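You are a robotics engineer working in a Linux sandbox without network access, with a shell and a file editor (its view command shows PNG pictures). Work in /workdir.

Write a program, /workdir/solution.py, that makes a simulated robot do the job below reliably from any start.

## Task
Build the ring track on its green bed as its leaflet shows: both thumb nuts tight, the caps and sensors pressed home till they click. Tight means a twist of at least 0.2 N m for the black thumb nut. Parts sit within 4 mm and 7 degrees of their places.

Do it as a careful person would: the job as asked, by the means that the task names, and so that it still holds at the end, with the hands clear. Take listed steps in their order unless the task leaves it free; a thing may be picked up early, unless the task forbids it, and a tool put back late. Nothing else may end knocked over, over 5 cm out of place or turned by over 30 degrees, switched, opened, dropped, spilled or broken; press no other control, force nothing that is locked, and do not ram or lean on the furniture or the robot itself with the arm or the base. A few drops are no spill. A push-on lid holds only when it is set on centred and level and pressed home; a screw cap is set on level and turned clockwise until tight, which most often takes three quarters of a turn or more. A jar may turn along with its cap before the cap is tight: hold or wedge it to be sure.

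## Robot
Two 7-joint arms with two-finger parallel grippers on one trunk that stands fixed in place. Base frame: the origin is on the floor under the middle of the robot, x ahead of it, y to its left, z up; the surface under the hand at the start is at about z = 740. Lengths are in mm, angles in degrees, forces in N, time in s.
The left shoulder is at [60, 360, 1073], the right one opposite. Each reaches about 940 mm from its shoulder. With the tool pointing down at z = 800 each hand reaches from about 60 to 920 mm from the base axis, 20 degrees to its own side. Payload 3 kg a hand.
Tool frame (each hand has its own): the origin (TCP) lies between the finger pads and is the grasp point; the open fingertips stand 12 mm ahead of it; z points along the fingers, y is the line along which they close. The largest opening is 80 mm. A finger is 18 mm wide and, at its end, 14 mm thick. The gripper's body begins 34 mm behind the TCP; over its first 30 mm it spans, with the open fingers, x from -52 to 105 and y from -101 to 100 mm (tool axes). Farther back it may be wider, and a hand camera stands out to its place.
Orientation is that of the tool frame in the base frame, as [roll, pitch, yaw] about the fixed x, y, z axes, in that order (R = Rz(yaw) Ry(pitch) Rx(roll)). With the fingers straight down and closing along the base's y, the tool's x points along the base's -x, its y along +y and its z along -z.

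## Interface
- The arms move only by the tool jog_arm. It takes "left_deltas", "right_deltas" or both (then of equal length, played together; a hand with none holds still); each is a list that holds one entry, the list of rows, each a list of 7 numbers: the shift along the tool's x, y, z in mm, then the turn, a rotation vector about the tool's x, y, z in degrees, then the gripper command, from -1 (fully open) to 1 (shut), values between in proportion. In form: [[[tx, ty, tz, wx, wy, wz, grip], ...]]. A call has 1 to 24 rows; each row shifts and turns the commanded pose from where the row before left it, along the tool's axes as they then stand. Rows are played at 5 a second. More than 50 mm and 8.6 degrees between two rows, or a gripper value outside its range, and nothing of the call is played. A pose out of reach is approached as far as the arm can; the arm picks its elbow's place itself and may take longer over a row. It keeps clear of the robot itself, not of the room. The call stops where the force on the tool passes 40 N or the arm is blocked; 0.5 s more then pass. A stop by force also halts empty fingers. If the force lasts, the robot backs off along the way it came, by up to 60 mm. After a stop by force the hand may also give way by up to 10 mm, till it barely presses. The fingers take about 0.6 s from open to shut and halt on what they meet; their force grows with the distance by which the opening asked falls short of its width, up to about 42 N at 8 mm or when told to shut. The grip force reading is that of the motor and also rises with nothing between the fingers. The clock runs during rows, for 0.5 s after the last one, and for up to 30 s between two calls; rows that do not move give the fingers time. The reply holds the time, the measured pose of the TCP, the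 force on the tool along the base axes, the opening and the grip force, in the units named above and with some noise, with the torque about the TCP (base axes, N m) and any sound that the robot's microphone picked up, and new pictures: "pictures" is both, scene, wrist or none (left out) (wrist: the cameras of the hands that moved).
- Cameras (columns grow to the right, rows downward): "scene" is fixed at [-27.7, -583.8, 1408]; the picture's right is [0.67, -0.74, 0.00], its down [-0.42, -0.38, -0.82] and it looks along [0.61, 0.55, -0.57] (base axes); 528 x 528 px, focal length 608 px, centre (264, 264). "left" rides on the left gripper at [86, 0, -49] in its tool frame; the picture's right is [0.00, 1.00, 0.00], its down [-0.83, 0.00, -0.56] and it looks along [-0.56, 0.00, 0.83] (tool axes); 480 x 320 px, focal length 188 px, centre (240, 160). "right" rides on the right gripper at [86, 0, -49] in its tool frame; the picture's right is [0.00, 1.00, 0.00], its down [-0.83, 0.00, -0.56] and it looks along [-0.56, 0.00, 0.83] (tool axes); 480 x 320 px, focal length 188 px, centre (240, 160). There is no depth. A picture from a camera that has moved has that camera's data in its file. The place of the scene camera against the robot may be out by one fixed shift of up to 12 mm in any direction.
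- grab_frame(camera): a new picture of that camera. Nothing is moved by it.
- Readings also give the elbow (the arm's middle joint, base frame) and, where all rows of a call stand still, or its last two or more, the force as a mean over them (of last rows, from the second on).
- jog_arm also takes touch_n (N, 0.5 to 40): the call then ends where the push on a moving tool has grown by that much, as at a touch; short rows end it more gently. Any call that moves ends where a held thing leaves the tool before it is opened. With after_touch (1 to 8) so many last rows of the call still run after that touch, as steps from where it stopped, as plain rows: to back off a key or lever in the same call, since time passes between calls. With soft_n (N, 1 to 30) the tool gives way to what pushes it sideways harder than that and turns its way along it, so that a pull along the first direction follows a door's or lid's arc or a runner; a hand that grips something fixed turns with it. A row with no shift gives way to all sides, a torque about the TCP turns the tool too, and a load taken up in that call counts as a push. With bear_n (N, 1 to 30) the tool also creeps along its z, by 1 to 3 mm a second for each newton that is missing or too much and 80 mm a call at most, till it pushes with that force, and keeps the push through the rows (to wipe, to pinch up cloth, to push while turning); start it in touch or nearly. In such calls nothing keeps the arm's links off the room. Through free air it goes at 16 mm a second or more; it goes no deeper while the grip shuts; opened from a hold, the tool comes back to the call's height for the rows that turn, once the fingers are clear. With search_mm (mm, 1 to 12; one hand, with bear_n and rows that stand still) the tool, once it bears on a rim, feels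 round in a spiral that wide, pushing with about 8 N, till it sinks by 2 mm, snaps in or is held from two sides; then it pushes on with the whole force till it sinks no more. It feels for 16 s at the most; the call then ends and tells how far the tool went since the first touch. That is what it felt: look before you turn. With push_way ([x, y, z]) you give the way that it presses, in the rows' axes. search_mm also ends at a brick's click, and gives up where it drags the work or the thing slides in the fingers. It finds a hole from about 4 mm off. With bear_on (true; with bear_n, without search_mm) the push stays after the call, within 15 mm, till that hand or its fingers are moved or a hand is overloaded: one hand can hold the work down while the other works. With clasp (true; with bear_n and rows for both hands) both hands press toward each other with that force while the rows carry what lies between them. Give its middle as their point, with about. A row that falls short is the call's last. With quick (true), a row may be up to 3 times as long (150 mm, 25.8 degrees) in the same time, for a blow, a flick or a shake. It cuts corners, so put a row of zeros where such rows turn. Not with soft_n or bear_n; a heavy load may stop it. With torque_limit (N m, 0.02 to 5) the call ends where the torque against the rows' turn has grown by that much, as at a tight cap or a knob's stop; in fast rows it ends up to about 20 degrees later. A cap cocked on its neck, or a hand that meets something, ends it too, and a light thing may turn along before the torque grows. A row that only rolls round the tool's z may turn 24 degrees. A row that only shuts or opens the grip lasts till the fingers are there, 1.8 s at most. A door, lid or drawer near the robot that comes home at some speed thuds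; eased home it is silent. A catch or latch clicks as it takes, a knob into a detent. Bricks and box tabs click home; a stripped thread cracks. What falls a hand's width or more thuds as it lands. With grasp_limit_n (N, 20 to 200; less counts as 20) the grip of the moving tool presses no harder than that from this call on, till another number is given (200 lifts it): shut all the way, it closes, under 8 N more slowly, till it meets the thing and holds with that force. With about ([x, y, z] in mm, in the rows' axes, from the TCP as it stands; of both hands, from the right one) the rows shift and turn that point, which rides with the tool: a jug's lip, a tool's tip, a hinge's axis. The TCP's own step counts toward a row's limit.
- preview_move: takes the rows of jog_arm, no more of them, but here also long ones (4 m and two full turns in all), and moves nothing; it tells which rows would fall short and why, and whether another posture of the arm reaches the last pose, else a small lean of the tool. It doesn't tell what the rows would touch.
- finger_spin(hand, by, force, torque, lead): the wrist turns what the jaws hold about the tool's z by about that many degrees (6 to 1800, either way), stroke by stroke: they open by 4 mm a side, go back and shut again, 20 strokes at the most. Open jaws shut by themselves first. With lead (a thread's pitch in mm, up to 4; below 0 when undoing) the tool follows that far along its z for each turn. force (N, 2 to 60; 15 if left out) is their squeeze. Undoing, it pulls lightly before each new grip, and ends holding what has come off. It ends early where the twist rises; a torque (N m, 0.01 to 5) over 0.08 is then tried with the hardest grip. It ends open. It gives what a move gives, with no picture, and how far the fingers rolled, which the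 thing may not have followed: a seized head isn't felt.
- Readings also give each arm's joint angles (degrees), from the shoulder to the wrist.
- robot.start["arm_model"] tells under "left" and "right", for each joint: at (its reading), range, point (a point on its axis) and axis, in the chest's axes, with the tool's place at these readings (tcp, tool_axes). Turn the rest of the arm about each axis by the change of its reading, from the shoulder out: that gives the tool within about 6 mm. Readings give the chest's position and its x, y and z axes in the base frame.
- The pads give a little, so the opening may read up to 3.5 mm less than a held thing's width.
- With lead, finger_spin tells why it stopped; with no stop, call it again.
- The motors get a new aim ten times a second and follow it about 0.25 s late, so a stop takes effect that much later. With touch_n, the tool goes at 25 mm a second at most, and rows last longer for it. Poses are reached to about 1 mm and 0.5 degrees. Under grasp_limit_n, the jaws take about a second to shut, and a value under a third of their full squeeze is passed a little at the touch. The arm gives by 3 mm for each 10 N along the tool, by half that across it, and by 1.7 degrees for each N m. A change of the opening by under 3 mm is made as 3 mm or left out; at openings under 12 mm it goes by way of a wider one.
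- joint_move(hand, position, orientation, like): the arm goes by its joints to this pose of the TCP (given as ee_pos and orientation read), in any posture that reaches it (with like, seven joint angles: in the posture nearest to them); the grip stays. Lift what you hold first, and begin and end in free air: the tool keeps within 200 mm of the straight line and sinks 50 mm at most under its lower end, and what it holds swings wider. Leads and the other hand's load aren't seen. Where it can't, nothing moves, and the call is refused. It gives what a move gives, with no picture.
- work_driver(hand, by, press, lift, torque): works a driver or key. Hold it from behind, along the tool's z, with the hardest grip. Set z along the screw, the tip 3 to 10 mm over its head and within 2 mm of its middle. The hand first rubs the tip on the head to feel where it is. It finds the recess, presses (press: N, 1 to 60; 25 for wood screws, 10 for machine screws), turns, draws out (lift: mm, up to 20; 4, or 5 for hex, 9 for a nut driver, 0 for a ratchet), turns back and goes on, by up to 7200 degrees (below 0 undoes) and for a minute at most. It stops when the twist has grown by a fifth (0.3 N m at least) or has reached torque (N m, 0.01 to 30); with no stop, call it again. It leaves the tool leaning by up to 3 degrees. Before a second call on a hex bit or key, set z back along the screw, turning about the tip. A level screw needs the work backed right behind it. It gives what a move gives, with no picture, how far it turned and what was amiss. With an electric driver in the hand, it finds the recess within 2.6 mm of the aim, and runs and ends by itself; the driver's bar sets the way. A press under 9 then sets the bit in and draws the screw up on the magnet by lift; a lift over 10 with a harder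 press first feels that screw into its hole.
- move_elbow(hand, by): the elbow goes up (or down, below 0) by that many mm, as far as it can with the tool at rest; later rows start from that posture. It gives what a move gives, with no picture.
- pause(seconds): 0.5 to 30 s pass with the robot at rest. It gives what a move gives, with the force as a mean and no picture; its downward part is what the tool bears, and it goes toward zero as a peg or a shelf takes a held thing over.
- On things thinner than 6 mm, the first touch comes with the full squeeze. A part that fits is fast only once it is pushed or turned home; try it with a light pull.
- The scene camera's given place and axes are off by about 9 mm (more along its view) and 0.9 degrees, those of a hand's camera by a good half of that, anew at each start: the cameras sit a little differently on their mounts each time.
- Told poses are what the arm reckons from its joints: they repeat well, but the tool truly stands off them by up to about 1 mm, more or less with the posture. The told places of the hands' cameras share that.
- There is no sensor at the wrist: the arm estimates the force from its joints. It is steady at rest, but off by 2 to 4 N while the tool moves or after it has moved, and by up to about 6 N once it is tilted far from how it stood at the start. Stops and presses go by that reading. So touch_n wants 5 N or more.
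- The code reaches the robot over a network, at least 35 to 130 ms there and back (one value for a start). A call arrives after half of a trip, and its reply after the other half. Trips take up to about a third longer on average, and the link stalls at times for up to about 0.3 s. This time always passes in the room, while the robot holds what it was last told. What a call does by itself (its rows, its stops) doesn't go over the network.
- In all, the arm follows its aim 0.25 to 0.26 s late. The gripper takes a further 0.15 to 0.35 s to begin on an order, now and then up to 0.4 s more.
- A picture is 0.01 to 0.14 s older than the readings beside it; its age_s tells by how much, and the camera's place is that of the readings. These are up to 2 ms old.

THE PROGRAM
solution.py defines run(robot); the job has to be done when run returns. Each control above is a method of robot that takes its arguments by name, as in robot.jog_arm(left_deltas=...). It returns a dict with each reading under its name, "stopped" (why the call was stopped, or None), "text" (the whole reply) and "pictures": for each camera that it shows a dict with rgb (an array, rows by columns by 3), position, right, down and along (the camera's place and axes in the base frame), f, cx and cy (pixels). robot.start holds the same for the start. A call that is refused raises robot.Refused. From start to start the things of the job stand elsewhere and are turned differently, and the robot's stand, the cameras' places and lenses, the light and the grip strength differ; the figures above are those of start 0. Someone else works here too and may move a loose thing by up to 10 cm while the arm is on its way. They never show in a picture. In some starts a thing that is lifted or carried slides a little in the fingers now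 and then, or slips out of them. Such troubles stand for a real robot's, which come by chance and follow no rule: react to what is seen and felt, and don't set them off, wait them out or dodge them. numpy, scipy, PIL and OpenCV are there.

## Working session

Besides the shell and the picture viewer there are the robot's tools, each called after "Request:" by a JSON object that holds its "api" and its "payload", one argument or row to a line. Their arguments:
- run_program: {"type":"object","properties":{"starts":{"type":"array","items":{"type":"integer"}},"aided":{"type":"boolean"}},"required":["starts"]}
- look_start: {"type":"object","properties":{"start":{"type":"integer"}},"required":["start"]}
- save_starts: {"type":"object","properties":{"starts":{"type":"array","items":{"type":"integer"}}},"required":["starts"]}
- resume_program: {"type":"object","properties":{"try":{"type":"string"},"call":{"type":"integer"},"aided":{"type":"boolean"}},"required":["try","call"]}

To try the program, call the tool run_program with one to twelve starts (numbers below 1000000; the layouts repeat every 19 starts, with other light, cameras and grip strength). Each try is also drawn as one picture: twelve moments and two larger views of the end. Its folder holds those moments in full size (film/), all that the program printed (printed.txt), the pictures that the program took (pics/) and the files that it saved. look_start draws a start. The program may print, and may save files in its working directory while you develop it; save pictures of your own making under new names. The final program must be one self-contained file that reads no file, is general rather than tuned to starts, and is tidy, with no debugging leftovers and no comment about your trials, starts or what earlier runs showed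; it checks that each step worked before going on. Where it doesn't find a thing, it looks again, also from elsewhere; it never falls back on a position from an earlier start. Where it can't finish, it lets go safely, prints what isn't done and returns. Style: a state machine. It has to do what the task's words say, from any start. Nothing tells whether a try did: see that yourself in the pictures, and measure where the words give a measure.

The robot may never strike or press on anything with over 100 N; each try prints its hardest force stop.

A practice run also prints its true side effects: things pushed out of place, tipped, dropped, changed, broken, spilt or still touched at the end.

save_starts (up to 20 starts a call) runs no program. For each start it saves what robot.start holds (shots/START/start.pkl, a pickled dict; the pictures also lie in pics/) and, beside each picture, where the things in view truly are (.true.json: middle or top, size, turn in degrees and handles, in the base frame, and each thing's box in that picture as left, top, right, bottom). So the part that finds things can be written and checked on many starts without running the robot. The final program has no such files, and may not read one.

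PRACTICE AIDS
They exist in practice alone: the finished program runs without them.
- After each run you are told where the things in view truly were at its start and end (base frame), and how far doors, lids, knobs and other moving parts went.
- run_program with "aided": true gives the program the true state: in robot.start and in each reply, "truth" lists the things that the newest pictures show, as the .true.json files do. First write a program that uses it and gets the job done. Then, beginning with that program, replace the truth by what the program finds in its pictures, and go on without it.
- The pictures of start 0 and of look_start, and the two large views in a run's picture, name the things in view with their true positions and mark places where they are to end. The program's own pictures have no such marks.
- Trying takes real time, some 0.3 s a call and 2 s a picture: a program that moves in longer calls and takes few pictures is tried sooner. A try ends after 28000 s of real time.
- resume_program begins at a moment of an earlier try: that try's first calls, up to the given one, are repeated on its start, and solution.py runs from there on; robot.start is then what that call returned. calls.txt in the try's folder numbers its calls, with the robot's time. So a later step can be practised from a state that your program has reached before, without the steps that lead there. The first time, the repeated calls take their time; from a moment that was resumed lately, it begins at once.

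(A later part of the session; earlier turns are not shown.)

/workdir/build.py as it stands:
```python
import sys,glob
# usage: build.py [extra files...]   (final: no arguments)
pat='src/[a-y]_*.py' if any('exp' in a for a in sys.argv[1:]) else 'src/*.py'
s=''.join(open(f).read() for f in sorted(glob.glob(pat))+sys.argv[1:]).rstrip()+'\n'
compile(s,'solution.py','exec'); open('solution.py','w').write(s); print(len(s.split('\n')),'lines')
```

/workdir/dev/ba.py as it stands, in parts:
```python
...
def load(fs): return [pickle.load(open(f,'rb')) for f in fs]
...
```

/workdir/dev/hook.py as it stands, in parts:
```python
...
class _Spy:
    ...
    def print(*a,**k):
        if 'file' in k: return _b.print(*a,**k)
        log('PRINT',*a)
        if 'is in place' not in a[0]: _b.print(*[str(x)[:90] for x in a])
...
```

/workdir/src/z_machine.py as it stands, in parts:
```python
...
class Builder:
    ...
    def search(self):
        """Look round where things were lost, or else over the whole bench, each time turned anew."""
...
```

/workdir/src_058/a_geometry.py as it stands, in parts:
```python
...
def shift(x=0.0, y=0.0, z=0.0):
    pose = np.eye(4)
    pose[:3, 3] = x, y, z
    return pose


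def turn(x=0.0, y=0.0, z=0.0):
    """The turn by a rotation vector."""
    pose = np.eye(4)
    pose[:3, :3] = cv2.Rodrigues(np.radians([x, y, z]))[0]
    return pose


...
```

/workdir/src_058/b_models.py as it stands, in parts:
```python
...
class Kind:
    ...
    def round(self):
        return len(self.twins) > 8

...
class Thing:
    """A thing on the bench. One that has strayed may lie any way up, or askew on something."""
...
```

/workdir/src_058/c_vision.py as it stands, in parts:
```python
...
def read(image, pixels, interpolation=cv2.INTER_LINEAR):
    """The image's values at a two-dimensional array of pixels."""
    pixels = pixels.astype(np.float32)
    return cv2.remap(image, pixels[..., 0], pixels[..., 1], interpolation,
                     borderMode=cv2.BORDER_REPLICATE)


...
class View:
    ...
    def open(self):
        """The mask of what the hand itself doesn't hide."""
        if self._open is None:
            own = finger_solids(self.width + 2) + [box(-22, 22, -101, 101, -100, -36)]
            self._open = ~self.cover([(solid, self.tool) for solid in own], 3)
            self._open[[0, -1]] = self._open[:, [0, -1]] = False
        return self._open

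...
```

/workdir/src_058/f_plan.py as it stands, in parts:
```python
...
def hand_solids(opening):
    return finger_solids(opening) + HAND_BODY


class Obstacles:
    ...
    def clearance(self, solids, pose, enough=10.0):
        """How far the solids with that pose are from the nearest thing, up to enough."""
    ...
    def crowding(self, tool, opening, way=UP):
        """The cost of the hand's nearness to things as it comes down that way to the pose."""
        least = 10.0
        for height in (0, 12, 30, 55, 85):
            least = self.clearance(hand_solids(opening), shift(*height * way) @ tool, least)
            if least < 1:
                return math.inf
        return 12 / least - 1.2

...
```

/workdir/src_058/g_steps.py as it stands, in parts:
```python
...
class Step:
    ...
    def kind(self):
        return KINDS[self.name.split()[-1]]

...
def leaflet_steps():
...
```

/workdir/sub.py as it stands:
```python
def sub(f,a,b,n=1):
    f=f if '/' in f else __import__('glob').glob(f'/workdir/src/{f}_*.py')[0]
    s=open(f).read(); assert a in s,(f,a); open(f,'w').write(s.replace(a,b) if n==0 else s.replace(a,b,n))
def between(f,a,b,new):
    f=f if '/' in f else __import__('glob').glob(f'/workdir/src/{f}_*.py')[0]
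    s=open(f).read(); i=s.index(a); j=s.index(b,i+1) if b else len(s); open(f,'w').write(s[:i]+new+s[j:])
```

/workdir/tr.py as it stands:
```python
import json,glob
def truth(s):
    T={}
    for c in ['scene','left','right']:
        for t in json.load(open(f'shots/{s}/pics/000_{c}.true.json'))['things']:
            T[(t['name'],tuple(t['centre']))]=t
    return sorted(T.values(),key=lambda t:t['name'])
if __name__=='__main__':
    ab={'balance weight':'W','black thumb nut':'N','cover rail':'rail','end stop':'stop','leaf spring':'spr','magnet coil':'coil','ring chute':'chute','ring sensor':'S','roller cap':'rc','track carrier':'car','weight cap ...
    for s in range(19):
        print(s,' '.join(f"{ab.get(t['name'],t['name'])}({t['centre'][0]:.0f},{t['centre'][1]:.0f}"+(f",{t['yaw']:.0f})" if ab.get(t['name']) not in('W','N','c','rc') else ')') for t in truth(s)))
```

```bash
cd /workdir && grep -n "thread_left" src/z_machine.py | head -3; cat > solution.py <<'E'
def run(robot):
    print(" | ".join(l for l in robot.start["text"].split("\n") if not l.startswith(("chest", "right")))[:900])
    robot.grab_frame(camera="left")
    robot.grab_frame(camera="scene")
E
python - <<'E'
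import glob,json,numpy as np
for f in sorted(glob.glob('/workdir/runs/058_start220/pics/3[3-5]*.json')):
    p=json.load(open(f)); d,a=np.array(p['down']),np.array(p['along']); x=-.83*d-.56*a; z=-.56*d+.83*a
    print(f[-14:],(np.array(p['position'])-86*x+49*z).round(),x.round(2),z.round(2))
E
```

```text
495:        arm, thread_left = self.arm, NUT_THREAD
499:            thread_left -= rolled / 360 * NUT_PITCH
500:            arm.felt_home = "torque asked for" in stop and rolled < 15 and thread_left < 2.5
/332_left.json [511. 448. 833.] [-0.94  0.03 -0.35] [ 0.35 -0.01 -0.94]
/334_left.json [510. 449. 787.] [-0.94  0.03 -0.35] [ 0.35 -0.   -0.94]
/338_left.json [510. 449. 791.] [-0.94  0.02 -0.35] [ 0.35 -0.01 -0.94]
/342_left.json [545. 200. 907.] [-0.01  0.94 -0.35] [ 0.   -0.35 -0.94]
/344_left.json [545. 199. 894.] [-0.01  0.94 -0.35] [ 0.   -0.35 -0.94]
/346_left.json [546. 200. 869.] [ 0.    0.94 -0.35] [-0.   -0.35 -0.94]
/349_left.json [545. 200. 909.] [ 0.    0.94 -0.35] [-0.   -0.35 -0.94]
/352_left.json [545. 200. 934.] [ 0.    0.94 -0.35] [-0.   -0.35 -0.94]
```

Request:
{"api": "resume_program", "payload": {
  "try": "058_start220",
  "call": 341
}}

```text
start 220: the program ran to its end; ended at 775 s after 2 calls; force stops 1, the hardest at 42 N; side effects: none; picture: runs/060_start220/film.png
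truly, at the start (base frame, mm): leaf spring middle [474.0, -36.0, 780.0], turned -90.0 degrees; leaf spring middle [522.0, -40.0, 780.0], turned -90.0 degrees; magnet coil middle [678.0, -108.0, 760.0], turned 174.0 degrees; balance weight middle [407.0, 95.0, 749.0], turned -143.0 degrees; balance weight middle [658.0, 79.0, 749.0], turned 180.0 degrees; track carrier middle [429.0, 275.0, 768.0], turned 178.0 degrees; ring chute middle [544.0, 383.0, 750.0], turned 0.0 degrees; cover rail middle [569.0, 446.0, 744.0], turned -1.0 degrees; end stop middle [376.0, 7.0, 747.0], turned -126.0 degrees; weight cap middle [611.0, -106.0, 746.0], turned -27.0 degrees; weight cap middle [431.0, -141.0, 746.0], turned -37.0 degrees; black thumb nut middle [494.0, 8.0, 749.0], turned 85.0 degrees; black thumb nut middle [356.0, -154.0, 749.0], turned -80.0 degrees; ring sensor middle [549.0, -239.0, 748.0], turned -127.0 degrees; ring sensor middle [683.0, -13.0, 748.0], turned 102.0 degrees; wire former middle [584.0, -326.0, 751.0], turned -90.0 degrees
truly, at the end (base frame, mm): leaf spring middle [544.0, 87.0, 797.0], turned -90.0 degrees; magnet coil middle [544.0, 140.0, 780.0], turned -90.0 degrees; balance weight middle [544.0, 234.0, 769.0], turned -49.0 degrees; balance weight middle [544.0, 46.0, 769.0], turned 65.0 degrees; track carrier middle [544.0, 132.0, 843.0], turned -90.0 degrees; ring chute middle [545.0, 129.0, 854.0], turned -90.0 degrees; cover rail middle [545.0, 139.0, 858.0], turned -89.0 degrees; end stop middle [376.0, 7.0, 747.0], turned -126.0 degrees; weight cap middle [544.0, 46.0, 786.0], turned 3.0 degrees; black thumb nut middle [494.0, 8.0, 749.0], turned 85.0 degrees; black thumb nut middle [554.0, 168.0, 871.0], turned -69.0 degrees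; ring sensor middle [549.0, -239.0, 748.0], turned -127.0 degrees; ring sensor middle [683.0, -13.0, 748.0], turned 102.0 degrees; roller cap middle [479.0, -267.0, 746.0], turned -90.0 degrees; thrust washer middle [409.0, -414.0, 744.0], turned -90.0 degrees; bending roller middle [409.0, -277.0, 747.0], turned -90.0 degrees
t: 774.7 | left_ee_pos: [497.2, 5.1, 847.6] | left_orientation: [177.2, -20.7, 91.3] | left_ft_force: [2.0, 0.9, -1.2] | left_moment: [0.14, -0.06, -0.02] | left_grip_width: 39.5 | left_finger_force: 0.1 | left_joint angles: [27.5, 28.8, 16.8, 113.3, -30.2, 56.1, -25.3] | left_elbow: [246.0, 237.0, 1312.1] | left joints allow a turn about the tool's z of: [200.0, -200.0] | stops so far: 1, the hardest at 42 N | stopped in row 3 (left hand): the force on the tool passed its limit at 42 N (the readings are from after the stop); the commanded pose is now the measured one
```

```bash
cd /workdir && cat > /tmp/q.py <<'E'
exec(open('/workdir/dev/off.py').read())
bed=shift(544,140,740)@turn(z=-90); st=leaflet_steps()[:11]
things=[Thing(s.kind,bed@s.place) for s in st]
def cam(f):
    p=json.load(open(f)); C=shift(*p['position']); C[:3,:3]=Rotation.from_matrix(np.transpose([p['right'],p['down'],p['along']])).as_matrix(); return C
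fs=sorted(glob.glob('runs/058_start220/pics/*left.json'))
M=shift(86,0,-49); C0=cam(fs[0]); M[:3,:3]=(inv(DOWN)@C0)[:3,:3]
for f in fs:
    T=cam(f)@inv(M)
    if norm(T[:2,3]-(495,6))<15 and T[2,3]<900:
        print(f[-14:],T[:3,3],Rotation.from_matrix(T[:3,:3]).as_euler('xyz',True))
        for t in things[7:]:
            print('   ',t.kind.name,[[round(float(Obstacles([t],0).clearance([s],shift(z=-d)@T,30)),1) for d in (0,10,20,30,45)] for s in HAND_BODY if min(Obstacles([t],0).clearance([s],shift(z=-d)@T,30) for d in (0,10,20,30,45))<15])
E
python /tmp/q.py; ls runs/060_start220/pics
```

```text
/395_left.json [494.22   7.79 832.19] [-179.97  -19.96   90.22]
    carrier [[30.0, 30.0, 30.0, 30.0, 14.5]]
    chute [[13.5, 9.8, 4.1, 4.1, 6.8], [30.0, 30.0, 28.5, 18.5, 12.0]]
    rail [[30.0, 30.0, 19.2, 14.0, 13.9], [30.0, 30.0, 30.0, 24.0, 13.9]]
    nut []
/397_left.json [494.72   7.1  787.48] [-179.98  -19.96   90.21]
    carrier [[14.8, 12.8, 12.7, 12.7, 12.7], [30.0, 18.8, 12.7, 12.7, 12.7]]
    chute [[7.5, 9.3, 11.0, 12.8, 15.5], [30.0, 26.9, 23.0, 17.4, 14.2], [30.0, 29.4, 25.0, 19.8, 9.9], [11.5, 11.4, 11.4, 11.4, 11.4], [18.3, 11.4, 11.3, 11.3, 11.3]]
    rail [[13.4, 13.4, 13.4, 13.4, 13.4], [13.4, 13.4, 13.4, 13.4, 13.4]]
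    nut []
/401_left.json [495.07   7.76 791.79] [-179.9   -20.05   92.37]
    carrier [[18.5, 14.6, 14.0, 14.0, 14.0], [30.0, 22.7, 14.4, 13.9, 13.9]]
    chute [[3.5, 5.3, 7.1, 8.8, 11.5], [30.0, 28.8, 24.1, 19.2, 11.9], [30.0, 30.0, 24.9, 22.0, 11.6], [13.5, 12.1, 12.1, 12.3, 12.4], [18.8, 13.9, 10.9, 10.9, 10.9]]
    rail [[14.6, 14.6, 14.5, 14.5, 14.5], [15.2, 14.6, 14.5, 14.5, 14.5]]
    nut []
391_left.json
391_left.png
392_scene.json
392_scene.png
```

Request:
{"api": "resume_program", "payload": {
  "try": "058_start220",
  "call": 340
}}

```text
start 220: the program ran to its end; ended at 774 s after 2 calls; force stops 0; side effects: rt track is still touched; picture: runs/061_start220/film.png
truly, at the start (base frame, mm): leaf spring middle [474.0, -36.0, 780.0], turned -90.0 degrees; leaf spring middle [522.0, -40.0, 780.0], turned -90.0 degrees; magnet coil middle [678.0, -108.0, 760.0], turned 174.0 degrees; balance weight middle [407.0, 95.0, 749.0], turned -143.0 degrees; balance weight middle [658.0, 79.0, 749.0], turned 180.0 degrees; track carrier middle [429.0, 275.0, 768.0], turned 178.0 degrees; ring chute middle [544.0, 383.0, 750.0], turned 0.0 degrees; cover rail middle [569.0, 446.0, 744.0], turned -1.0 degrees; end stop middle [376.0, 7.0, 747.0], turned -126.0 degrees; weight cap middle [611.0, -106.0, 746.0], turned -27.0 degrees; weight cap middle [431.0, -141.0, 746.0], turned -37.0 degrees; black thumb nut middle [494.0, 8.0, 749.0], turned 85.0 degrees; black thumb nut middle [356.0, -154.0, 749.0], turned -80.0 degrees; ring sensor middle [549.0, -239.0, 748.0], turned -127.0 degrees; ring sensor middle [683.0, -13.0, 748.0], turned 102.0 degrees; wire former middle [584.0, -326.0, 751.0], turned -90.0 degrees
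truly, at the end (base frame, mm): leaf spring middle [544.0, 87.0, 797.0], turned -90.0 degrees; magnet coil middle [544.0, 140.0, 780.0], turned -90.0 degrees; balance weight middle [544.0, 234.0, 769.0], turned -49.0 degrees; balance weight middle [544.0, 46.0, 769.0], turned 65.0 degrees; track carrier middle [544.0, 130.0, 848.0], turned -90.0 degrees; ring chute middle [544.0, 127.0, 859.0], turned -90.0 degrees; cover rail middle [544.0, 136.0, 863.0], turned -90.0 degrees; end stop middle [376.0, 7.0, 747.0], turned -126.0 degrees; weight cap middle [544.0, 46.0, 786.0], turned 3.0 degrees; weight cap middle [544.0, 234.0, 786.0], turned -59.0 degrees; black thumb nut middle [494.0, 8.0, 749.0], turned 85.0 degrees; black thumb nut middle [554.0, 163.0, 880.0], turned -69.0 degrees; ring sensor middle [549.0, -239.0, 748.0], turned -127.0 degrees; ring sensor middle [683.0, -13.0, 748.0], turned 102.0 degrees; roller cap middle [479.0, -267.0, 746.0], turned -90.0 degrees; thrust washer middle [409.0, -414.0, 744.0], turned -90.0 degrees
t: 773.4 | left_ee_pos: [494.9, 7.5, 856.5] | left_orientation: [179.4, -20.4, 90.2] | left_ft_force: [-2.3, -2.1, 6.3] | left_moment: [0.16, -0.36, -0.02] | left_grip_width: 39.2 | left_finger_force: 0.1 | left_joint angles: [26.3, 27.9, 17.7, 113.1, -28.0, 57.7, -28.1] | left_elbow: [244.0, 241.0, 1315.1] | left joints allow a turn about the tool's z of: [200.0, -200.0]
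```

```bash
cd /workdir && python -c "
import cv2,numpy as np
a=cv2.imread('runs/060_start220/pics/392_scene.png'); b=cv2.imread('runs/060_start220/pics/391_left.png')[::-1,::-1]
a=cv2.resize(a,(900,900),interpolation=cv2.INTER_CUBIC); b=cv2.resize(b,(720,480)); b=cv2.copyMakeBorder(b,0,420,0,0,0)
cv2.imwrite('v/k.png',(255*(np.hstack([a,b])/255.)**.7).astype('uint8'))"
```

```text
(no output)
```

View /workdir/v/k.png

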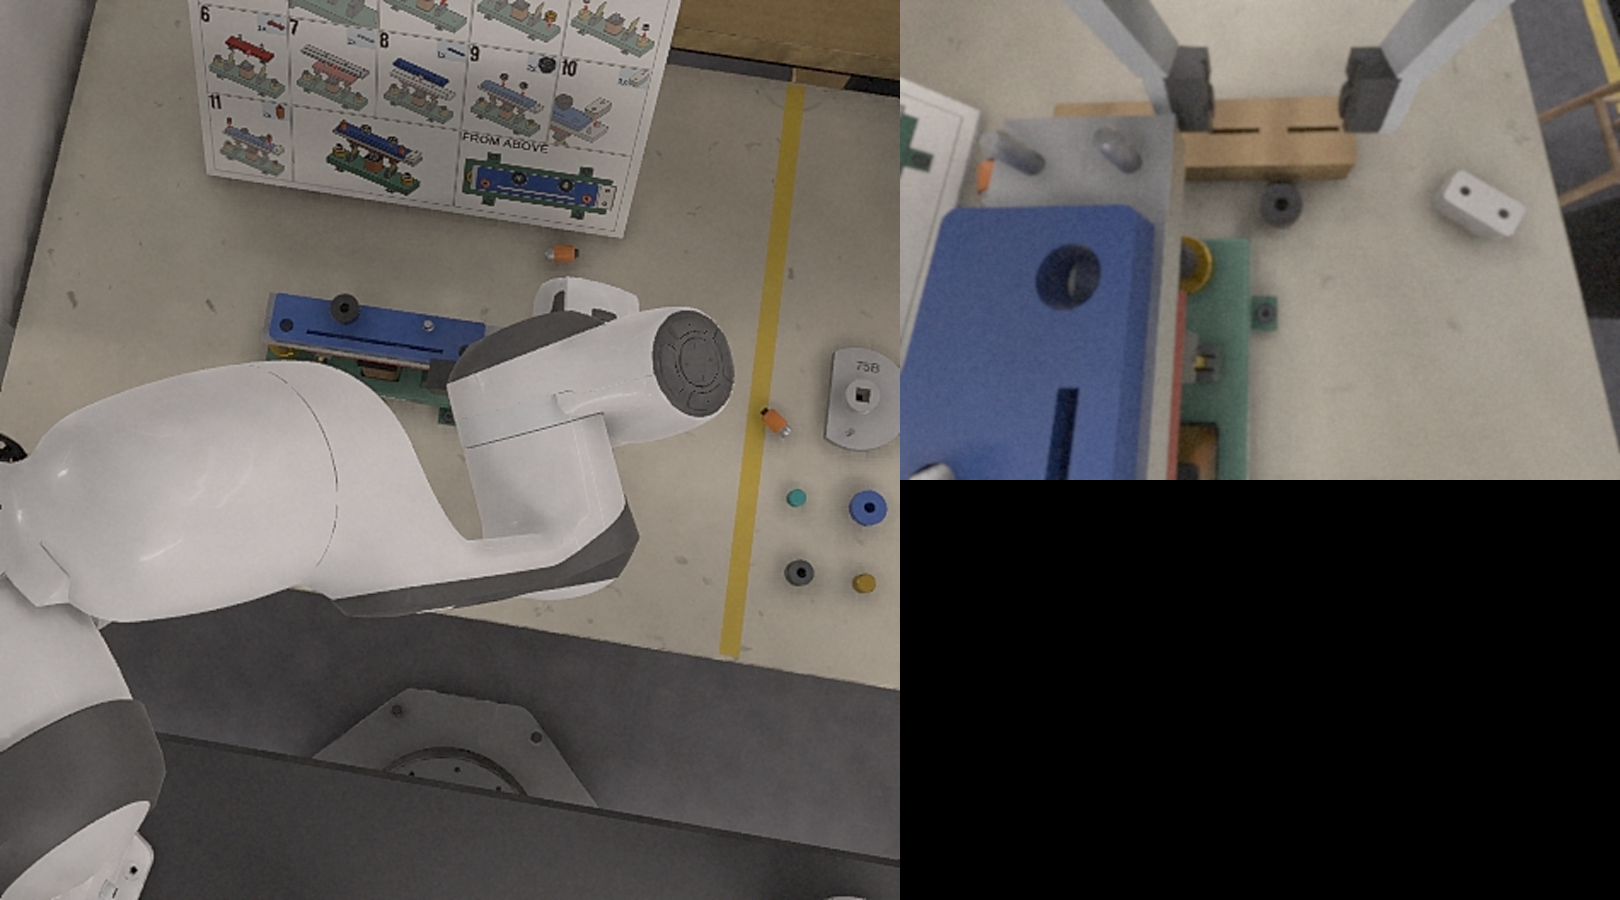

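```bash
cd /workdir && cat > /tmp/q.py <<'E'
exec(open('/workdir/dev/off.py').read())
bed=shift(544,140,740)@turn(z=-90); st=leaflet_steps()[:11]
O=Obstacles([Thing(s.kind,bed@s.place) for s in st],0)
T=shift(494.3,7.7,756.5); T[:3,:3]=Rotation.from_euler('xyz',[180,-20,90.2],True).as_matrix()
print([(h,round(float(O.clearance(hand_solids(40),shift(z=h)@T,30)),1)) for h in range(0,150,5)])
E
python /tmp/q.py; sed -n 1,200p src/a_geometry.py | grep -n -A42 "^class Solid"; cat dev/t_plan.py | head -30
```

```text
[(0, 11.7), (5, 11.6), (10, 10.7), (15, 9.8), (20, 8.9), (25, 8.0), (30, 7.1), (35, 6.2), (40, 5.3), (45, 4.3), (50, 4.1), (55, 3.8), (60, 4.3), (65, 6.8), (70, 5.7), (75, 4.5), (80, 4.0), (85, 2.4), (90, 0.7), (95, -0.7), (100, -0.8), (105, 0.7), (110, 4.8), (115, 6.8), (120, 8.3), (125, 10.7), (130, 14.4), (135, 18.1), (140, 21.8), (145, 25.5)]
84:class Solid:
85-    """A convex body between two rings of points. A mark is a flat one: a hole in a face."""
86-
87-    def __init__(self, low, high, paint, mark=False):
88-        self.low, self.high, self.paint, self.mark = low, high, paint, mark
89-        self.corners = np.vstack([low, high])
90-        self.middle = self.corners.mean(0)
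91-        cap = np.cross(low[len(low) // 3] - low[0], low[-(len(low) // 3)] - low[0])
92-        sides = np.cross(np.roll(low, -1, 0) - low, high - low)
93-        self.normals = unit(np.vstack([sides, -cap, cap]))
94-        self.offsets = (self.normals * np.vstack([low, low[0], high[0]])).sum(1)
95-
96-    def moved(self, pose):
97-        return Solid(carry(pose, self.low), carry(pose, self.high), self.paint, self.mark)
98-
99-    def edges(self):
100-        """Each edge as its two ends and the normals of its two faces."""
101-        count = len(self.low)
102-        for i in range(count):
103-            after = (i + 1) % count
104-            if self.mark:
105-                yield self.high[i], self.high[after], self.normals[-1], self.normals[-1] * 0.5
106-                continue
107-            yield self.high[i], self.high[after], self.normals[i], self.normals[-1]
108-            yield self.low[i], self.low[after], self.normals[i], self.normals[-2]
109-            yield self.low[i], self.high[i], self.normals[i], self.normals[(i - 1) % count]
110-
111-    @functools.cached_property
112-    def points(self):
113-        """Points strewn along its edges."""
114-        return np.vstack([np.linspace(a, b, min(math.ceil(norm(b - a) / 4), 60), endpoint=False)
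115-                          for a, b, _, _ in self.edges()])
116-
117-    def distance(self, points):
118-        """A lower bound of the points' distance; below zero inside."""
119-        return (points @ self.normals.T - self.offsets).max(1)
120-
121-    def hides(self, eye, points, margin):
122-        """Whether this body, grown by margin, lies between the eye and each point."""
123-        outside = self.normals @ eye - self.offsets - margin
124-        rate = (points - eye) @ self.normals.T
125-        rate[np.abs(rate) < 1e-9] = 1e-9
126-        crossing = -outside / rate
# offline planning of whole jobs. usage: t_plan.py layouts... [rN = random moves seed]
exec(open('/workdir/dev/off.py').read())
NM={k:v.lower() for k,v in NAMES.items()}
class R: pass
ONSTUCK=lambda *a:None
def make(s,seed=None):
    r=R(); r.start=pickle.load(open(f'shots/{s}/start.pkl','rb')); arms=[Arm(r,'left'),Arm(r,'right')]; bed=true_bed(s); w=World(bed); rng=np.random.default_rng(s if seed is None else seed)
    for a in arms: a.bed=bed; a.aim=shift(300,430*a.outward,1030)@DOWN
    lf=[t for t in truth(s) if 'ring track leaflet' in t['name']]
    L=shift(lf[0]['centre'][0]-95,lf[0]['centre'][1],740)@turn(z=lf[0]['yaw']) if lf else bed@shift(0,160)
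    w.fast+=[Thing(KINDS['leaflet'],L),Thing(KINDS['rack'],bed@shift(178,0))]
    for t in truth(s):
        if t['name'] in NM:
            k=KINDS[NM[t['name']]]; spot=shift(*t['centre'][:2],740)@turn(z=t['yaw']+(90 if k.name=='sensor' else 0))
            w.loose.append(Thing(k,shift(z=6)@spot if k.name=='spring' else k.lying(spot,k.ways_up[0])))
    steps=leaflet_steps()
    def drop(k,c,rad,tumble=False):
        while True:
            p=c+rng.uniform(-rad,rad,2); T=k.lying(bed@shift(*p)@turn(z=rng.uniform(0,360)),k.ways_up[rng.integers(len(k.ways_up)) if tumble and k.name!='rail' else 0]); C=carry(inv(bed)@T,k.shape.corners)[:,:2]
            if (C>BENCH_LOW).all() and (C<(430,230)).all() and w.obstacles().clearance(k.shape.bodies,T)>3: w.loose.append(Thing(k,T)); return
            rad+=.2
    for n,c in collections.Counter(st.kind.name for st in steps).items():
        while len(w.stock(KINDS[n]))<c: drop(KINDS[n],np.array([50,0]),250)
    return w,arms,steps,drop,rng
def job(s,seed=None,verbose=False):
    w,arms,steps,drop,rng=make(s,seed); P=Planner(w,arms,steps); t0=time.time(); out=[]; uv=lambda p:str(carry(inv(w.bed),p)[:2].round().astype(int).tolist())
    for st in steps:
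        fell=seed is not None and rng.random()<.3
        if seed and seed>=1000:
            t=w.stock(st.kind)[0]
```

```bash
cd /workdir && PYTHONPATH=. python - <<'E'
from sub import *
sub('f','for height in (0, 12, 30, 55, 85):','for height in range(0, 150, 12):')
E
sed -n 30,70p dev/t_plan.py | cut -c1-250; python build.py; (time timeout 560 python dev/t_plan.py $(seq 0 18)) 2>&1 | cut -c1-260 | tail -30
```

```text
            t=w.stock(st.kind)[0]
            for _ in range(100):
                T=shift(*turn(z=rng.uniform(0,360))[:3,0]*rng.uniform(40,100))@t.pose; C=carry(inv(w.bed)@T,t.kind.shape.corners)[:,:2]
                if t.kind.name!='spring' and (C>BENCH_LOW).all() and (C<(430,300)).all() and w.obstacles(t).clearance(t.kind.shape.bodies,T)>3: t.pose=T; break
        elif fell:
            t=w.stock(st.kind)[0]; w.loose.remove(t); drop(t.kind,carry(inv(w.bed),t.middle)[:2]*rng.uniform(.3,1),50,True)
        for i in range(12):
            t1=time.time(); room=P.make_room(st); direct=not room and P.place(st); p=room or direct or P.prepare(st)
            if not p: ONSTUCK(w,arms,P,st)
            if not p: out.append(f'STUCK {st.name} '+' '.join(uv(t.middle)+f't{angle_between(t.pose[:3,2],UP):.0f} h{heading(t.pose[:3,2] if t.pose[2,2]<.9 else t.pose[:3,0]):.0f}' for t in w.stock(st.kind))+f' {time.time()-t1:.0f}s'); direct=True; t
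            else:
                th=p.thing; a=p.arm; r1=w.obstacles().route(a,a.aim,shift(z=75)@p.pick,hand_solids(p.opening)); r2=w.obstacles(th).route(a,shift(z=35)@p.pick,p.place(st.travel+20 if direct else 30),p.loaded_hand)
                if not(r1 and r2): out.append(f'noroute{1 if not r1 else 2} {th.kind.name}{uv(th.middle)}'); a.out_of_reach.append(p.pick if not r1 else p.place()); continue
                if verbose or not direct or p.cost>20: out.append(f"{'room' if room else 'place' if direct else 'prep'}{'DRAG'+uv(p.place()[:3,3]) if p.drags else ''}:{th.kind.name}{uv(th.middle)}t{angle_between(th.pose[:3,2],UP):.0f} c{p.cost:.0f} L
            if direct: w.loose.remove(th); w.fast.append(Thing(st.kind,w.bed@st.place)); st.done=True; break
            k=th.kind; wu=min(k.ways_up,key=lambda u:k.tilt_between(u,p.goal)); g=p.goal; best=min(((wu@tw)[2,:3] for tw in k.twins),key=lambda u:angle_between(u,g[2,:3])); up=g[:3,:3]@best
            Rr=turn(*unit(np.cross(up,UP))*angle_between(up,UP))@g; Rr[:3,3]=0; m=carry(g,k.shape.middle); w.loose.remove(th); w.loose.append(Thing(k,w.bed@k.lying(shift(*m[:2]),Rr)))
        else: out.append('LOOP '+st.name); th=w.stock(st.kind)[0]; w.loose.remove(th); w.fast.append(Thing(st.kind,w.bed@st.place)); st.done=True
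        for a in arms: a.out_of_reach=[]
    print(s,seed or '',f'{time.time()-t0:.0f}s',' | '.join(out),flush=True)
if __name__=='__main__':
    for a in sys.argv[1:]: job(*map(int,a.split(':')))
2327 lines
0  37s room:sensor[-49, 64]t90 c13 L0/0 29s | prep:carrier[-75, 113]t0 c6 L0/0 1s
1  60s room:carrier[-140, 21]t0 c5 L0/0 19s | room:sensor[-105, -44]t90 c18 L0/0 33s
2  8s 
3  12s prep:nut[132, 114]t0 c7 L20/20 1s | prep:sensor[-61, 98]t90 c11 L10/10 5s
4  20s room:nut[52, 75]t0 c4 L0/0 1s | room:nut[142, 46]t0 c8 L0/0 1s | prep:sensor[5, -133]t90 c9 L0/0 6s | prep:sensor[-4, 79]t90 c12 L0/0 5s
5  21s room:sensor[149, 123]t90 c16 L30/30 6s | prep:sensor[201, 120]t90 c13 L0/0 7s
6  13s prep:sensor[-68, -85]t90 c13 L10/10 5s
7  7s 
8  9s prep:carrier[-24, 100]t0 c6 L0/0 2s
9  17s room:stop[116, -60]t0 c6 L15/15 5s | place:sensor[285, 63]t90 c20 L30/60 1s | prep:sensor[-92, 116]t90 c16 L10/10 5s
10  9s 
11  14s room:nut[132, -50]t0 c3 L0/0 1s | place:sensor[379, 5]t90 c21 L30/60 0s | prep:sensor[153, 139]t90 c11 L10/10 5s
12  9s prep:nut[137, 76]t0 c10 L10/10 1s
13  19s room:stop[90, 70]t0 c4 L0/0 3s | prep:sensor[-148, 92]t90 c10 L0/0 4s | prep:sensor[228, 132]t90 c14 L10/5 5s
14  42s roomDRAG[116, 112]:sensor[88, 141]t90 c6 L42/42 17s | room:cap[-19, 75]t0 c18 L30/30 4s | room:sensor[116, 113]t90 c25 L20/10 5s | prep:nut[343, 31]t0 c4 L0/0 1s | prep:stop[223, 62]t0 c5 L0/0 3s | prep:sensor[-136, 96]t90 c16 L10/18 6s
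15  7s 
16  12s prep:cap[235, 170]t0 c7 L20/20 1s | prep:sensor[155, 122]t90 c14 L20/20 5s
17  8s prep:nut[-80, 107]t0 c5 L10/10 1s
18  14s room:sensor[-132, 30]t90 c13 L0/0 6s | place:sensor[315, -132]t90 c24 L30/60 0s

real	5m35.438s
user	5m34.689s
sys	0m0.096s
```

```bash
cd /workdir && ./bd && python -m py_compile solution.py
```

```text
2451 lines
```

Request:
{"api": "run_program", "payload": {
  "starts": [204,220,223,212],
  "aided": true
}}

```text
start 204: the program ran to its end; ended at 1411 s after 587 calls; force stops 0; side effects: none; picture: runs/062_start204/film.png
truly, at the start (base frame, mm): leaf spring middle [674.0, -186.0, 780.0], turned -90.0 degrees; leaf spring middle [722.0, -190.0, 780.0], turned -90.0 degrees; magnet coil middle [601.0, -317.0, 760.0], turned 91.0 degrees; balance weight middle [617.0, -11.0, 749.0], turned 140.0 degrees; balance weight middle [633.0, -131.0, 749.0], turned -119.0 degrees; track carrier middle [617.0, 88.0, 768.0], turned 38.0 degrees; ring chute middle [658.0, 241.0, 750.0], turned 2.0 degrees; cover rail middle [727.0, 307.0, 744.0], turned -1.0 degrees; end stop middle [806.0, -233.0, 747.0], turned 9.0 degrees; weight cap middle [819.0, 9.0, 746.0], turned -41.0 degrees; weight cap middle [704.0, -352.0, 746.0], turned 96.0 degrees; black thumb nut middle [775.0, -353.0, 749.0], turned 100.0 degrees; black thumb nut middle [794.0, -298.0, 749.0], turned 35.0 degrees; ring sensor middle [885.0, -98.0, 748.0], turned 40.0 degrees; ring sensor middle [840.0, 126.0, 748.0], turned -89.0 degrees; bending roller middle [609.0, -427.0, 747.0], turned -90.0 degrees
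truly, at the end (base frame, mm): leaf spring middle [744.0, -63.0, 797.0], turned -90.0 degrees; leaf spring middle [744.0, 43.0, 797.0], turned -90.0 degrees; magnet coil middle [744.0, -10.0, 780.0], turned -180.0 degrees; balance weight middle [744.0, 84.0, 769.0], turned -129.0 degrees; balance weight middle [744.0, -104.0, 769.0], turned -160.0 degrees; track carrier middle [744.0, -18.0, 843.0], turned -90.0 degrees; ring chute middle [744.0, -21.0, 854.0], turned -90.0 degrees; cover rail middle [744.0, -11.0, 858.0], turned -90.0 degrees; end stop middle [745.0, -117.0, 860.0], turned -90.0 degrees; weight cap middle [744.0, 84.0, 786.0], turned 148.0 degrees; weight cap middle [744.0, -104.0, 786.0], turned 156.0 degrees; black thumb nut middle [754.0, 18.0, 871.0], turned 100.0 degrees; black thumb nut middle [755.0, -54.0, 871.0], turned 21.0 degrees; ring sensor middle [736.0, 67.0, 871.0], turned 139.0 degrees; ring sensor middle [736.0, -90.0, 871.0], turned -64.0 degrees; ring track leaflet middle [1006.0, -10.0, 873.0], turned -90.0 degrees
The ring track is built.

start 220: the program ran to its end; ended at 1439 s after 591 calls; force stops 0; side effects: none; picture: runs/062_start220/film.png
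truly, at the start (base frame, mm): leaf spring middle [474.0, -36.0, 780.0], turned -90.0 degrees; leaf spring middle [522.0, -40.0, 780.0], turned -90.0 degrees; magnet coil middle [678.0, -108.0, 760.0], turned 174.0 degrees; balance weight middle [407.0, 95.0, 749.0], turned -143.0 degrees; balance weight middle [658.0, 79.0, 749.0], turned 180.0 degrees; track carrier middle [429.0, 275.0, 768.0], turned 178.0 degrees; ring chute middle [544.0, 383.0, 750.0], turned 0.0 degrees; cover rail middle [569.0, 446.0, 744.0], turned -1.0 degrees; end stop middle [376.0, 7.0, 747.0], turned -126.0 degrees; weight cap middle [611.0, -106.0, 746.0], turned -27.0 degrees; weight cap middle [431.0, -141.0, 746.0], turned -37.0 degrees; black thumb nut middle [494.0, 8.0, 749.0], turned 85.0 degrees; black thumb nut middle [356.0, -154.0, 749.0], turned -80.0 degrees; ring sensor middle [549.0, -239.0, 748.0], turned -127.0 degrees; ring sensor middle [683.0, -13.0, 748.0], turned 102.0 degrees; wire former middle [584.0, -326.0, 751.0], turned -90.0 degrees
truly, at the end (base frame, mm): leaf spring middle [544.0, 87.0, 797.0], turned -90.0 degrees; leaf spring middle [544.0, 193.0, 797.0], turned -90.0 degrees; magnet coil middle [544.0, 140.0, 780.0], turned -90.0 degrees; balance weight middle [544.0, 46.0, 769.0], turned 126.0 degrees; balance weight middle [544.0, 234.0, 769.0], turned -95.0 degrees; track carrier middle [544.0, 132.0, 843.0], turned -90.0 degrees; ring chute middle [544.0, 129.0, 854.0], turned -90.0 degrees; cover rail middle [544.0, 139.0, 858.0], turned -90.0 degrees; end stop middle [545.0, 32.0, 860.0], turned -90.0 degrees; weight cap middle [544.0, 46.0, 786.0], turned 17.0 degrees; weight cap middle [544.0, 234.0, 786.0], turned -52.0 degrees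; black thumb nut middle [555.0, 96.0, 871.0], turned 99.0 degrees; black thumb nut middle [554.0, 168.0, 871.0], turned -43.0 degrees; ring sensor middle [536.0, 217.0, 871.0], turned -26.0 degrees; ring sensor middle [536.0, 60.0, 871.0], turned -109.0 degrees; ring track leaflet middle [806.0, 140.0, 873.0], turned -90.0 degrees
carry: the right arm was stopped: stopped in row 4 (right hand): the held thing left the t
lift: the right arm was stopped: stopped in row 4 (right hand): the held thing left the to
carry: the left arm was stopped: stopped in row 14 (left hand): the held thing left the to
The ring track is built.

start 223: the program ran to its end; ended at 1507 s after 604 calls; force stops 0; side effects: none; picture: runs/062_start223/film.png
truly, at the start (base frame, mm): leaf spring middle [674.0, -186.0, 780.0], turned -90.0 degrees; leaf spring middle [722.0, -190.0, 780.0], turned -90.0 degrees; magnet coil middle [601.0, -317.0, 760.0], turned 91.0 degrees; balance weight middle [617.0, -11.0, 749.0], turned 140.0 degrees; balance weight middle [633.0, -131.0, 749.0], turned -119.0 degrees; track carrier middle [617.0, 88.0, 768.0], turned 38.0 degrees; ring chute middle [658.0, 241.0, 750.0], turned 2.0 degrees; cover rail middle [727.0, 307.0, 744.0], turned -1.0 degrees; end stop middle [806.0, -233.0, 747.0], turned 9.0 degrees; weight cap middle [819.0, 9.0, 746.0], turned -41.0 degrees; weight cap middle [704.0, -352.0, 746.0], turned 96.0 degrees; black thumb nut middle [775.0, -353.0, 749.0], turned 100.0 degrees; black thumb nut middle [794.0, -298.0, 749.0], turned 35.0 degrees; ring sensor middle [885.0, -98.0, 748.0], turned 40.0 degrees; ring sensor middle [840.0, 126.0, 748.0], turned -89.0 degrees; roller cap middle [679.0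, -417.0, 746.0], turned -90.0 degrees
truly, at the end (base frame, mm): leaf spring middle [744.0, -63.0, 797.0], turned -90.0 degrees; leaf spring middle [744.0, 43.0, 797.0], turned -90.0 degrees; magnet coil middle [744.0, -10.0, 780.0], turned -180.0 degrees; balance weight middle [744.0, 84.0, 769.0], turned -123.0 degrees; balance weight middle [744.0, -104.0, 769.0], turned -159.0 degrees; track carrier middle [744.0, -18.0, 843.0], turned -89.0 degrees; ring chute middle [744.0, -21.0, 854.0], turned -89.0 degrees; cover rail middle [744.0, -11.0, 858.0], turned -89.0 degrees; end stop middle [745.0, -118.0, 861.0], turned -89.0 degrees; weight cap middle [744.0, 84.0, 786.0], turned 3.0 degrees; weight cap middle [744.0, -104.0, 786.0], turned 155.0 degrees; black thumb nut middle [754.0, 18.0, 871.0], turned 104.0 degrees; black thumb nut middle [754.0, -54.0, 871.0], turned 24.0 degrees; ring sensor middle [735.0, 67.0, 871.0], turned -123.0 degrees; ring sensor middle [737.0, -90.0, 871.0], turned -64.0 degrees; ring track leaflet middle [1006.0, -10.0, 873.0], turned -90.0 degrees
lift: the left arm was stopped: stopped in row 4 (left hand): the held thing left the tool
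The ring track is built.

start 212: the program ran to its end; ended at 1268 s after 504 calls; force stops 0; side effects: none; picture: runs/062_start212/film.png
truly, at the start (base frame, mm): leaf spring middle [574.0, -36.0, 780.0], turned -90.0 degrees; leaf spring middle [622.0, -40.0, 780.0], turned -90.0 degrees; magnet coil middle [759.0, -169.0, 760.0], turned 155.0 degrees; balance weight middle [726.0, 111.0, 749.0], turned -153.0 degrees; balance weight middle [480.0, 33.0, 749.0], turned -176.0 degrees; track carrier middle [565.0, 293.0, 768.0], turned 1.0 degrees; ring chute middle [680.0, 387.0, 750.0], turned 1.0 degrees; cover rail middle [660.0, 464.0, 744.0], turned -3.0 degrees; end stop middle [575.0, -187.0, 747.0], turned -60.0 degrees; weight cap middle [537.0, 188.0, 746.0], turned 162.0 degrees; weight cap middle [516.0, -28.0, 746.0], turned -109.0 degrees; black thumb nut middle [758.0, 8.0, 749.0], turned -160.0 degrees; black thumb nut middle [633.0, -112.0, 749.0], turned -27.0 degrees; ring sensor middle [742.0, 201.0, 748.0], turned -71.0 degrees; ring sensor middle [699.0, -215.0, 748.0], turned 44.0 degrees; roller cap middle [579.0, -267.0, 746.0], turned -90.0 degrees
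truly, at the end (base frame, mm): leaf spring middle [644.0, 87.0, 797.0], turned -90.0 degrees; leaf spring middle [644.0, 193.0, 797.0], turned -90.0 degrees; magnet coil middle [644.0, 140.0, 780.0], turned 180.0 degrees; balance weight middle [644.0, 46.0, 769.0], turned 148.0 degrees; balance weight middle [644.0, 234.0, 769.0], turned -83.0 degrees; track carrier middle [644.0, 132.0, 843.0], turned -90.0 degrees; ring chute middle [644.0, 130.0, 854.0], turned -90.0 degrees; cover rail middle [644.0, 138.0, 858.0], turned -90.0 degrees; end stop middle [644.0, 33.0, 860.0], turned -89.0 degrees; weight cap middle [644.0, 234.0, 786.0], turned 131.0 degrees; weight cap middle [644.0, 46.0, 786.0], turned 161.0 degrees; black thumb nut middle [654.0, 96.0, 871.0], turned 30.0 degrees; black thumb nut middle [654.0, 168.0, 871.0], turned -21.0 degrees; ring sensor middle [637.0, 60.0, 871.0], turned -121.0 degrees; ring sensor middle [635.0, 217.0, 871.0], turned 165.0 degrees; thrust washer middle [509.0, -414.0, 744.0], turned -90.0 degrees
lift: the left arm was stopped: stopped in row 4 (left hand): the held thing left the tool
The ring track is built.
```

```bash
cd /workdir && python - <<'E'
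import glob,re
for f in sorted(glob.glob('runs/062*/log.txt')):
    cur=None; out=[]
    for l in open(f):
        if l.startswith('STATE tighten'): cur=[]; out.append(cur)
        elif l.startswith('STATE'): cur=None
        elif cur is not None and ' fin ' in l and 'rolled' in l: cur.append(re.search(r'rolled: (-?\d+)',l)[1]+('T' if 'torque asked' in l else 'S' if 'stopped' in l else ''))
    print(f[5:-8],out,re.findall('heard: (\w+)',open(f).read()))
E
grep -h "DRAG" runs/062*/log.txt | cut -c1-140; grep -h -B22 "PRINT lift" runs/062*/log.txt | grep "^plan\|STATE grasp\|PRINT" | cut -c1-150; grep -h -B4 "PRINT lift" runs/062*/log.txt | cut -c1-130
python build.py && python dev/lint.py && python -m py_compile solution.py && cp -r src src_063 && cp solution.py final_063.py
```

```text
062_start204 [['1120', '890', '135T', '2T'], ['1010', '890', '235T', '2T']] ['snap', 'snap', 'snap', 'snap']
062_start212 [['1120', '900', '101T', '20T', '2T'], ['1130', '900', '111T', '2T']] ['snap', 'snap', 'snap', 'snap']
062_start220 [['1130', '900', '111T', '11T'], ['1010', '900', '235T', '2T']] ['snap', 'snap', 'thud', 'snap', 'snap']
062_start223 [['1120', '900', '107T', '2T'], ['1010', '890', '234T', '2T']] ['snap', 'snap', 'snap', 'snap']
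PRINT The right spring is in place.
plan weight [ 106. -164.    9.] final left cost 3.7 leans 0 0 [-0.  0. 16.]  2s
STATE grasp left weight call 140
PRINT lift: the left arm was stopped: stopped in row 4 (left hand): the held thing left the tool; the commanded pose is now the measured one
PRINT The left nut is in place.
plan nut [109. -61.   9.] ASIDE to [  20. -150.] right cost 11.7 leans 20 20 [ 0.  0. 16.]  1s
STATE grasp right nut call 363
PRINT lift: the right arm was stopped: stopped in row 4 (right hand): the held thing left the tool; the commanded pose is now the measured one
PRINT The carrier is in place.
plan chute [-250.  -85.   10.] final left cost 6.0 leans 0 0 [-45.    0.   13.4]  0s
STATE grasp chute call 338
PRINT lift: the left arm was stopped: stopped in row 4 (left hand): the held thing left the tool; the commanded pose is now the measured one
   #141 jog l t261 [479.2  32.9 757.6] F [-2.6 -0.7 -1.1] w 42.8 touch_n=10
   #142 jog l t262 [479.2  32.9 757.6] F [-2.6 -0.8 -1.1] w 28.3
STATE lift left weight call 142
   #143 jog l t264 [478.7  33.5 792.4] F [-2.6 -0.7 -2.7] w 0.0 stopped in row 4 (left hand): the held thing left the tool
PRINT lift: the left arm was stopped: stopped in row 4 (left hand): the held thing left the tool; the commanded pose is now the me
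--
   #364 jog r t826 [482.2  30.2 756.2] F [0.4 0.  0.8] w 39.9 touch_n=10
   #365 jog r t827 [482.3  30.2 756.3] F [0.5 0.1 0.7] w 24.1
STATE lift right nut call 365
   #366 jog r t828 [481.9  30.8 792. ] F [-1.5  0.3 -0.3] w 0.0 stopped in row 4 (right hand): the held thing left the tool
PRINT lift: the right arm was stopped: stopped in row 4 (right hand): the held thing left the tool; the commanded pose is now the 
--
   #339 jog l t683 [613.7 238.3 755.1] F [ 0.7 -1.1  1.9] w 57.0 touch_n=10
   #340 jog l t685 [613.6 238.3 755. ] F [-3.9  0.2 11.6] w 44.1
STATE lift chute call 340
   #341 jog l t686 [613.4 239.  790.3] F [ 0.6 -0.6  1. ] w 33.8 stopped in row 4 (left hand): the held thing left the tool
PRINT lift: the left arm was stopped: stopped in row 4 (left hand): the held thing left the tool; the commanded pose is now the me
2327 lines
lines>110: []
<stdin>:8: SyntaxWarning: invalid escape sequence '\w'
```

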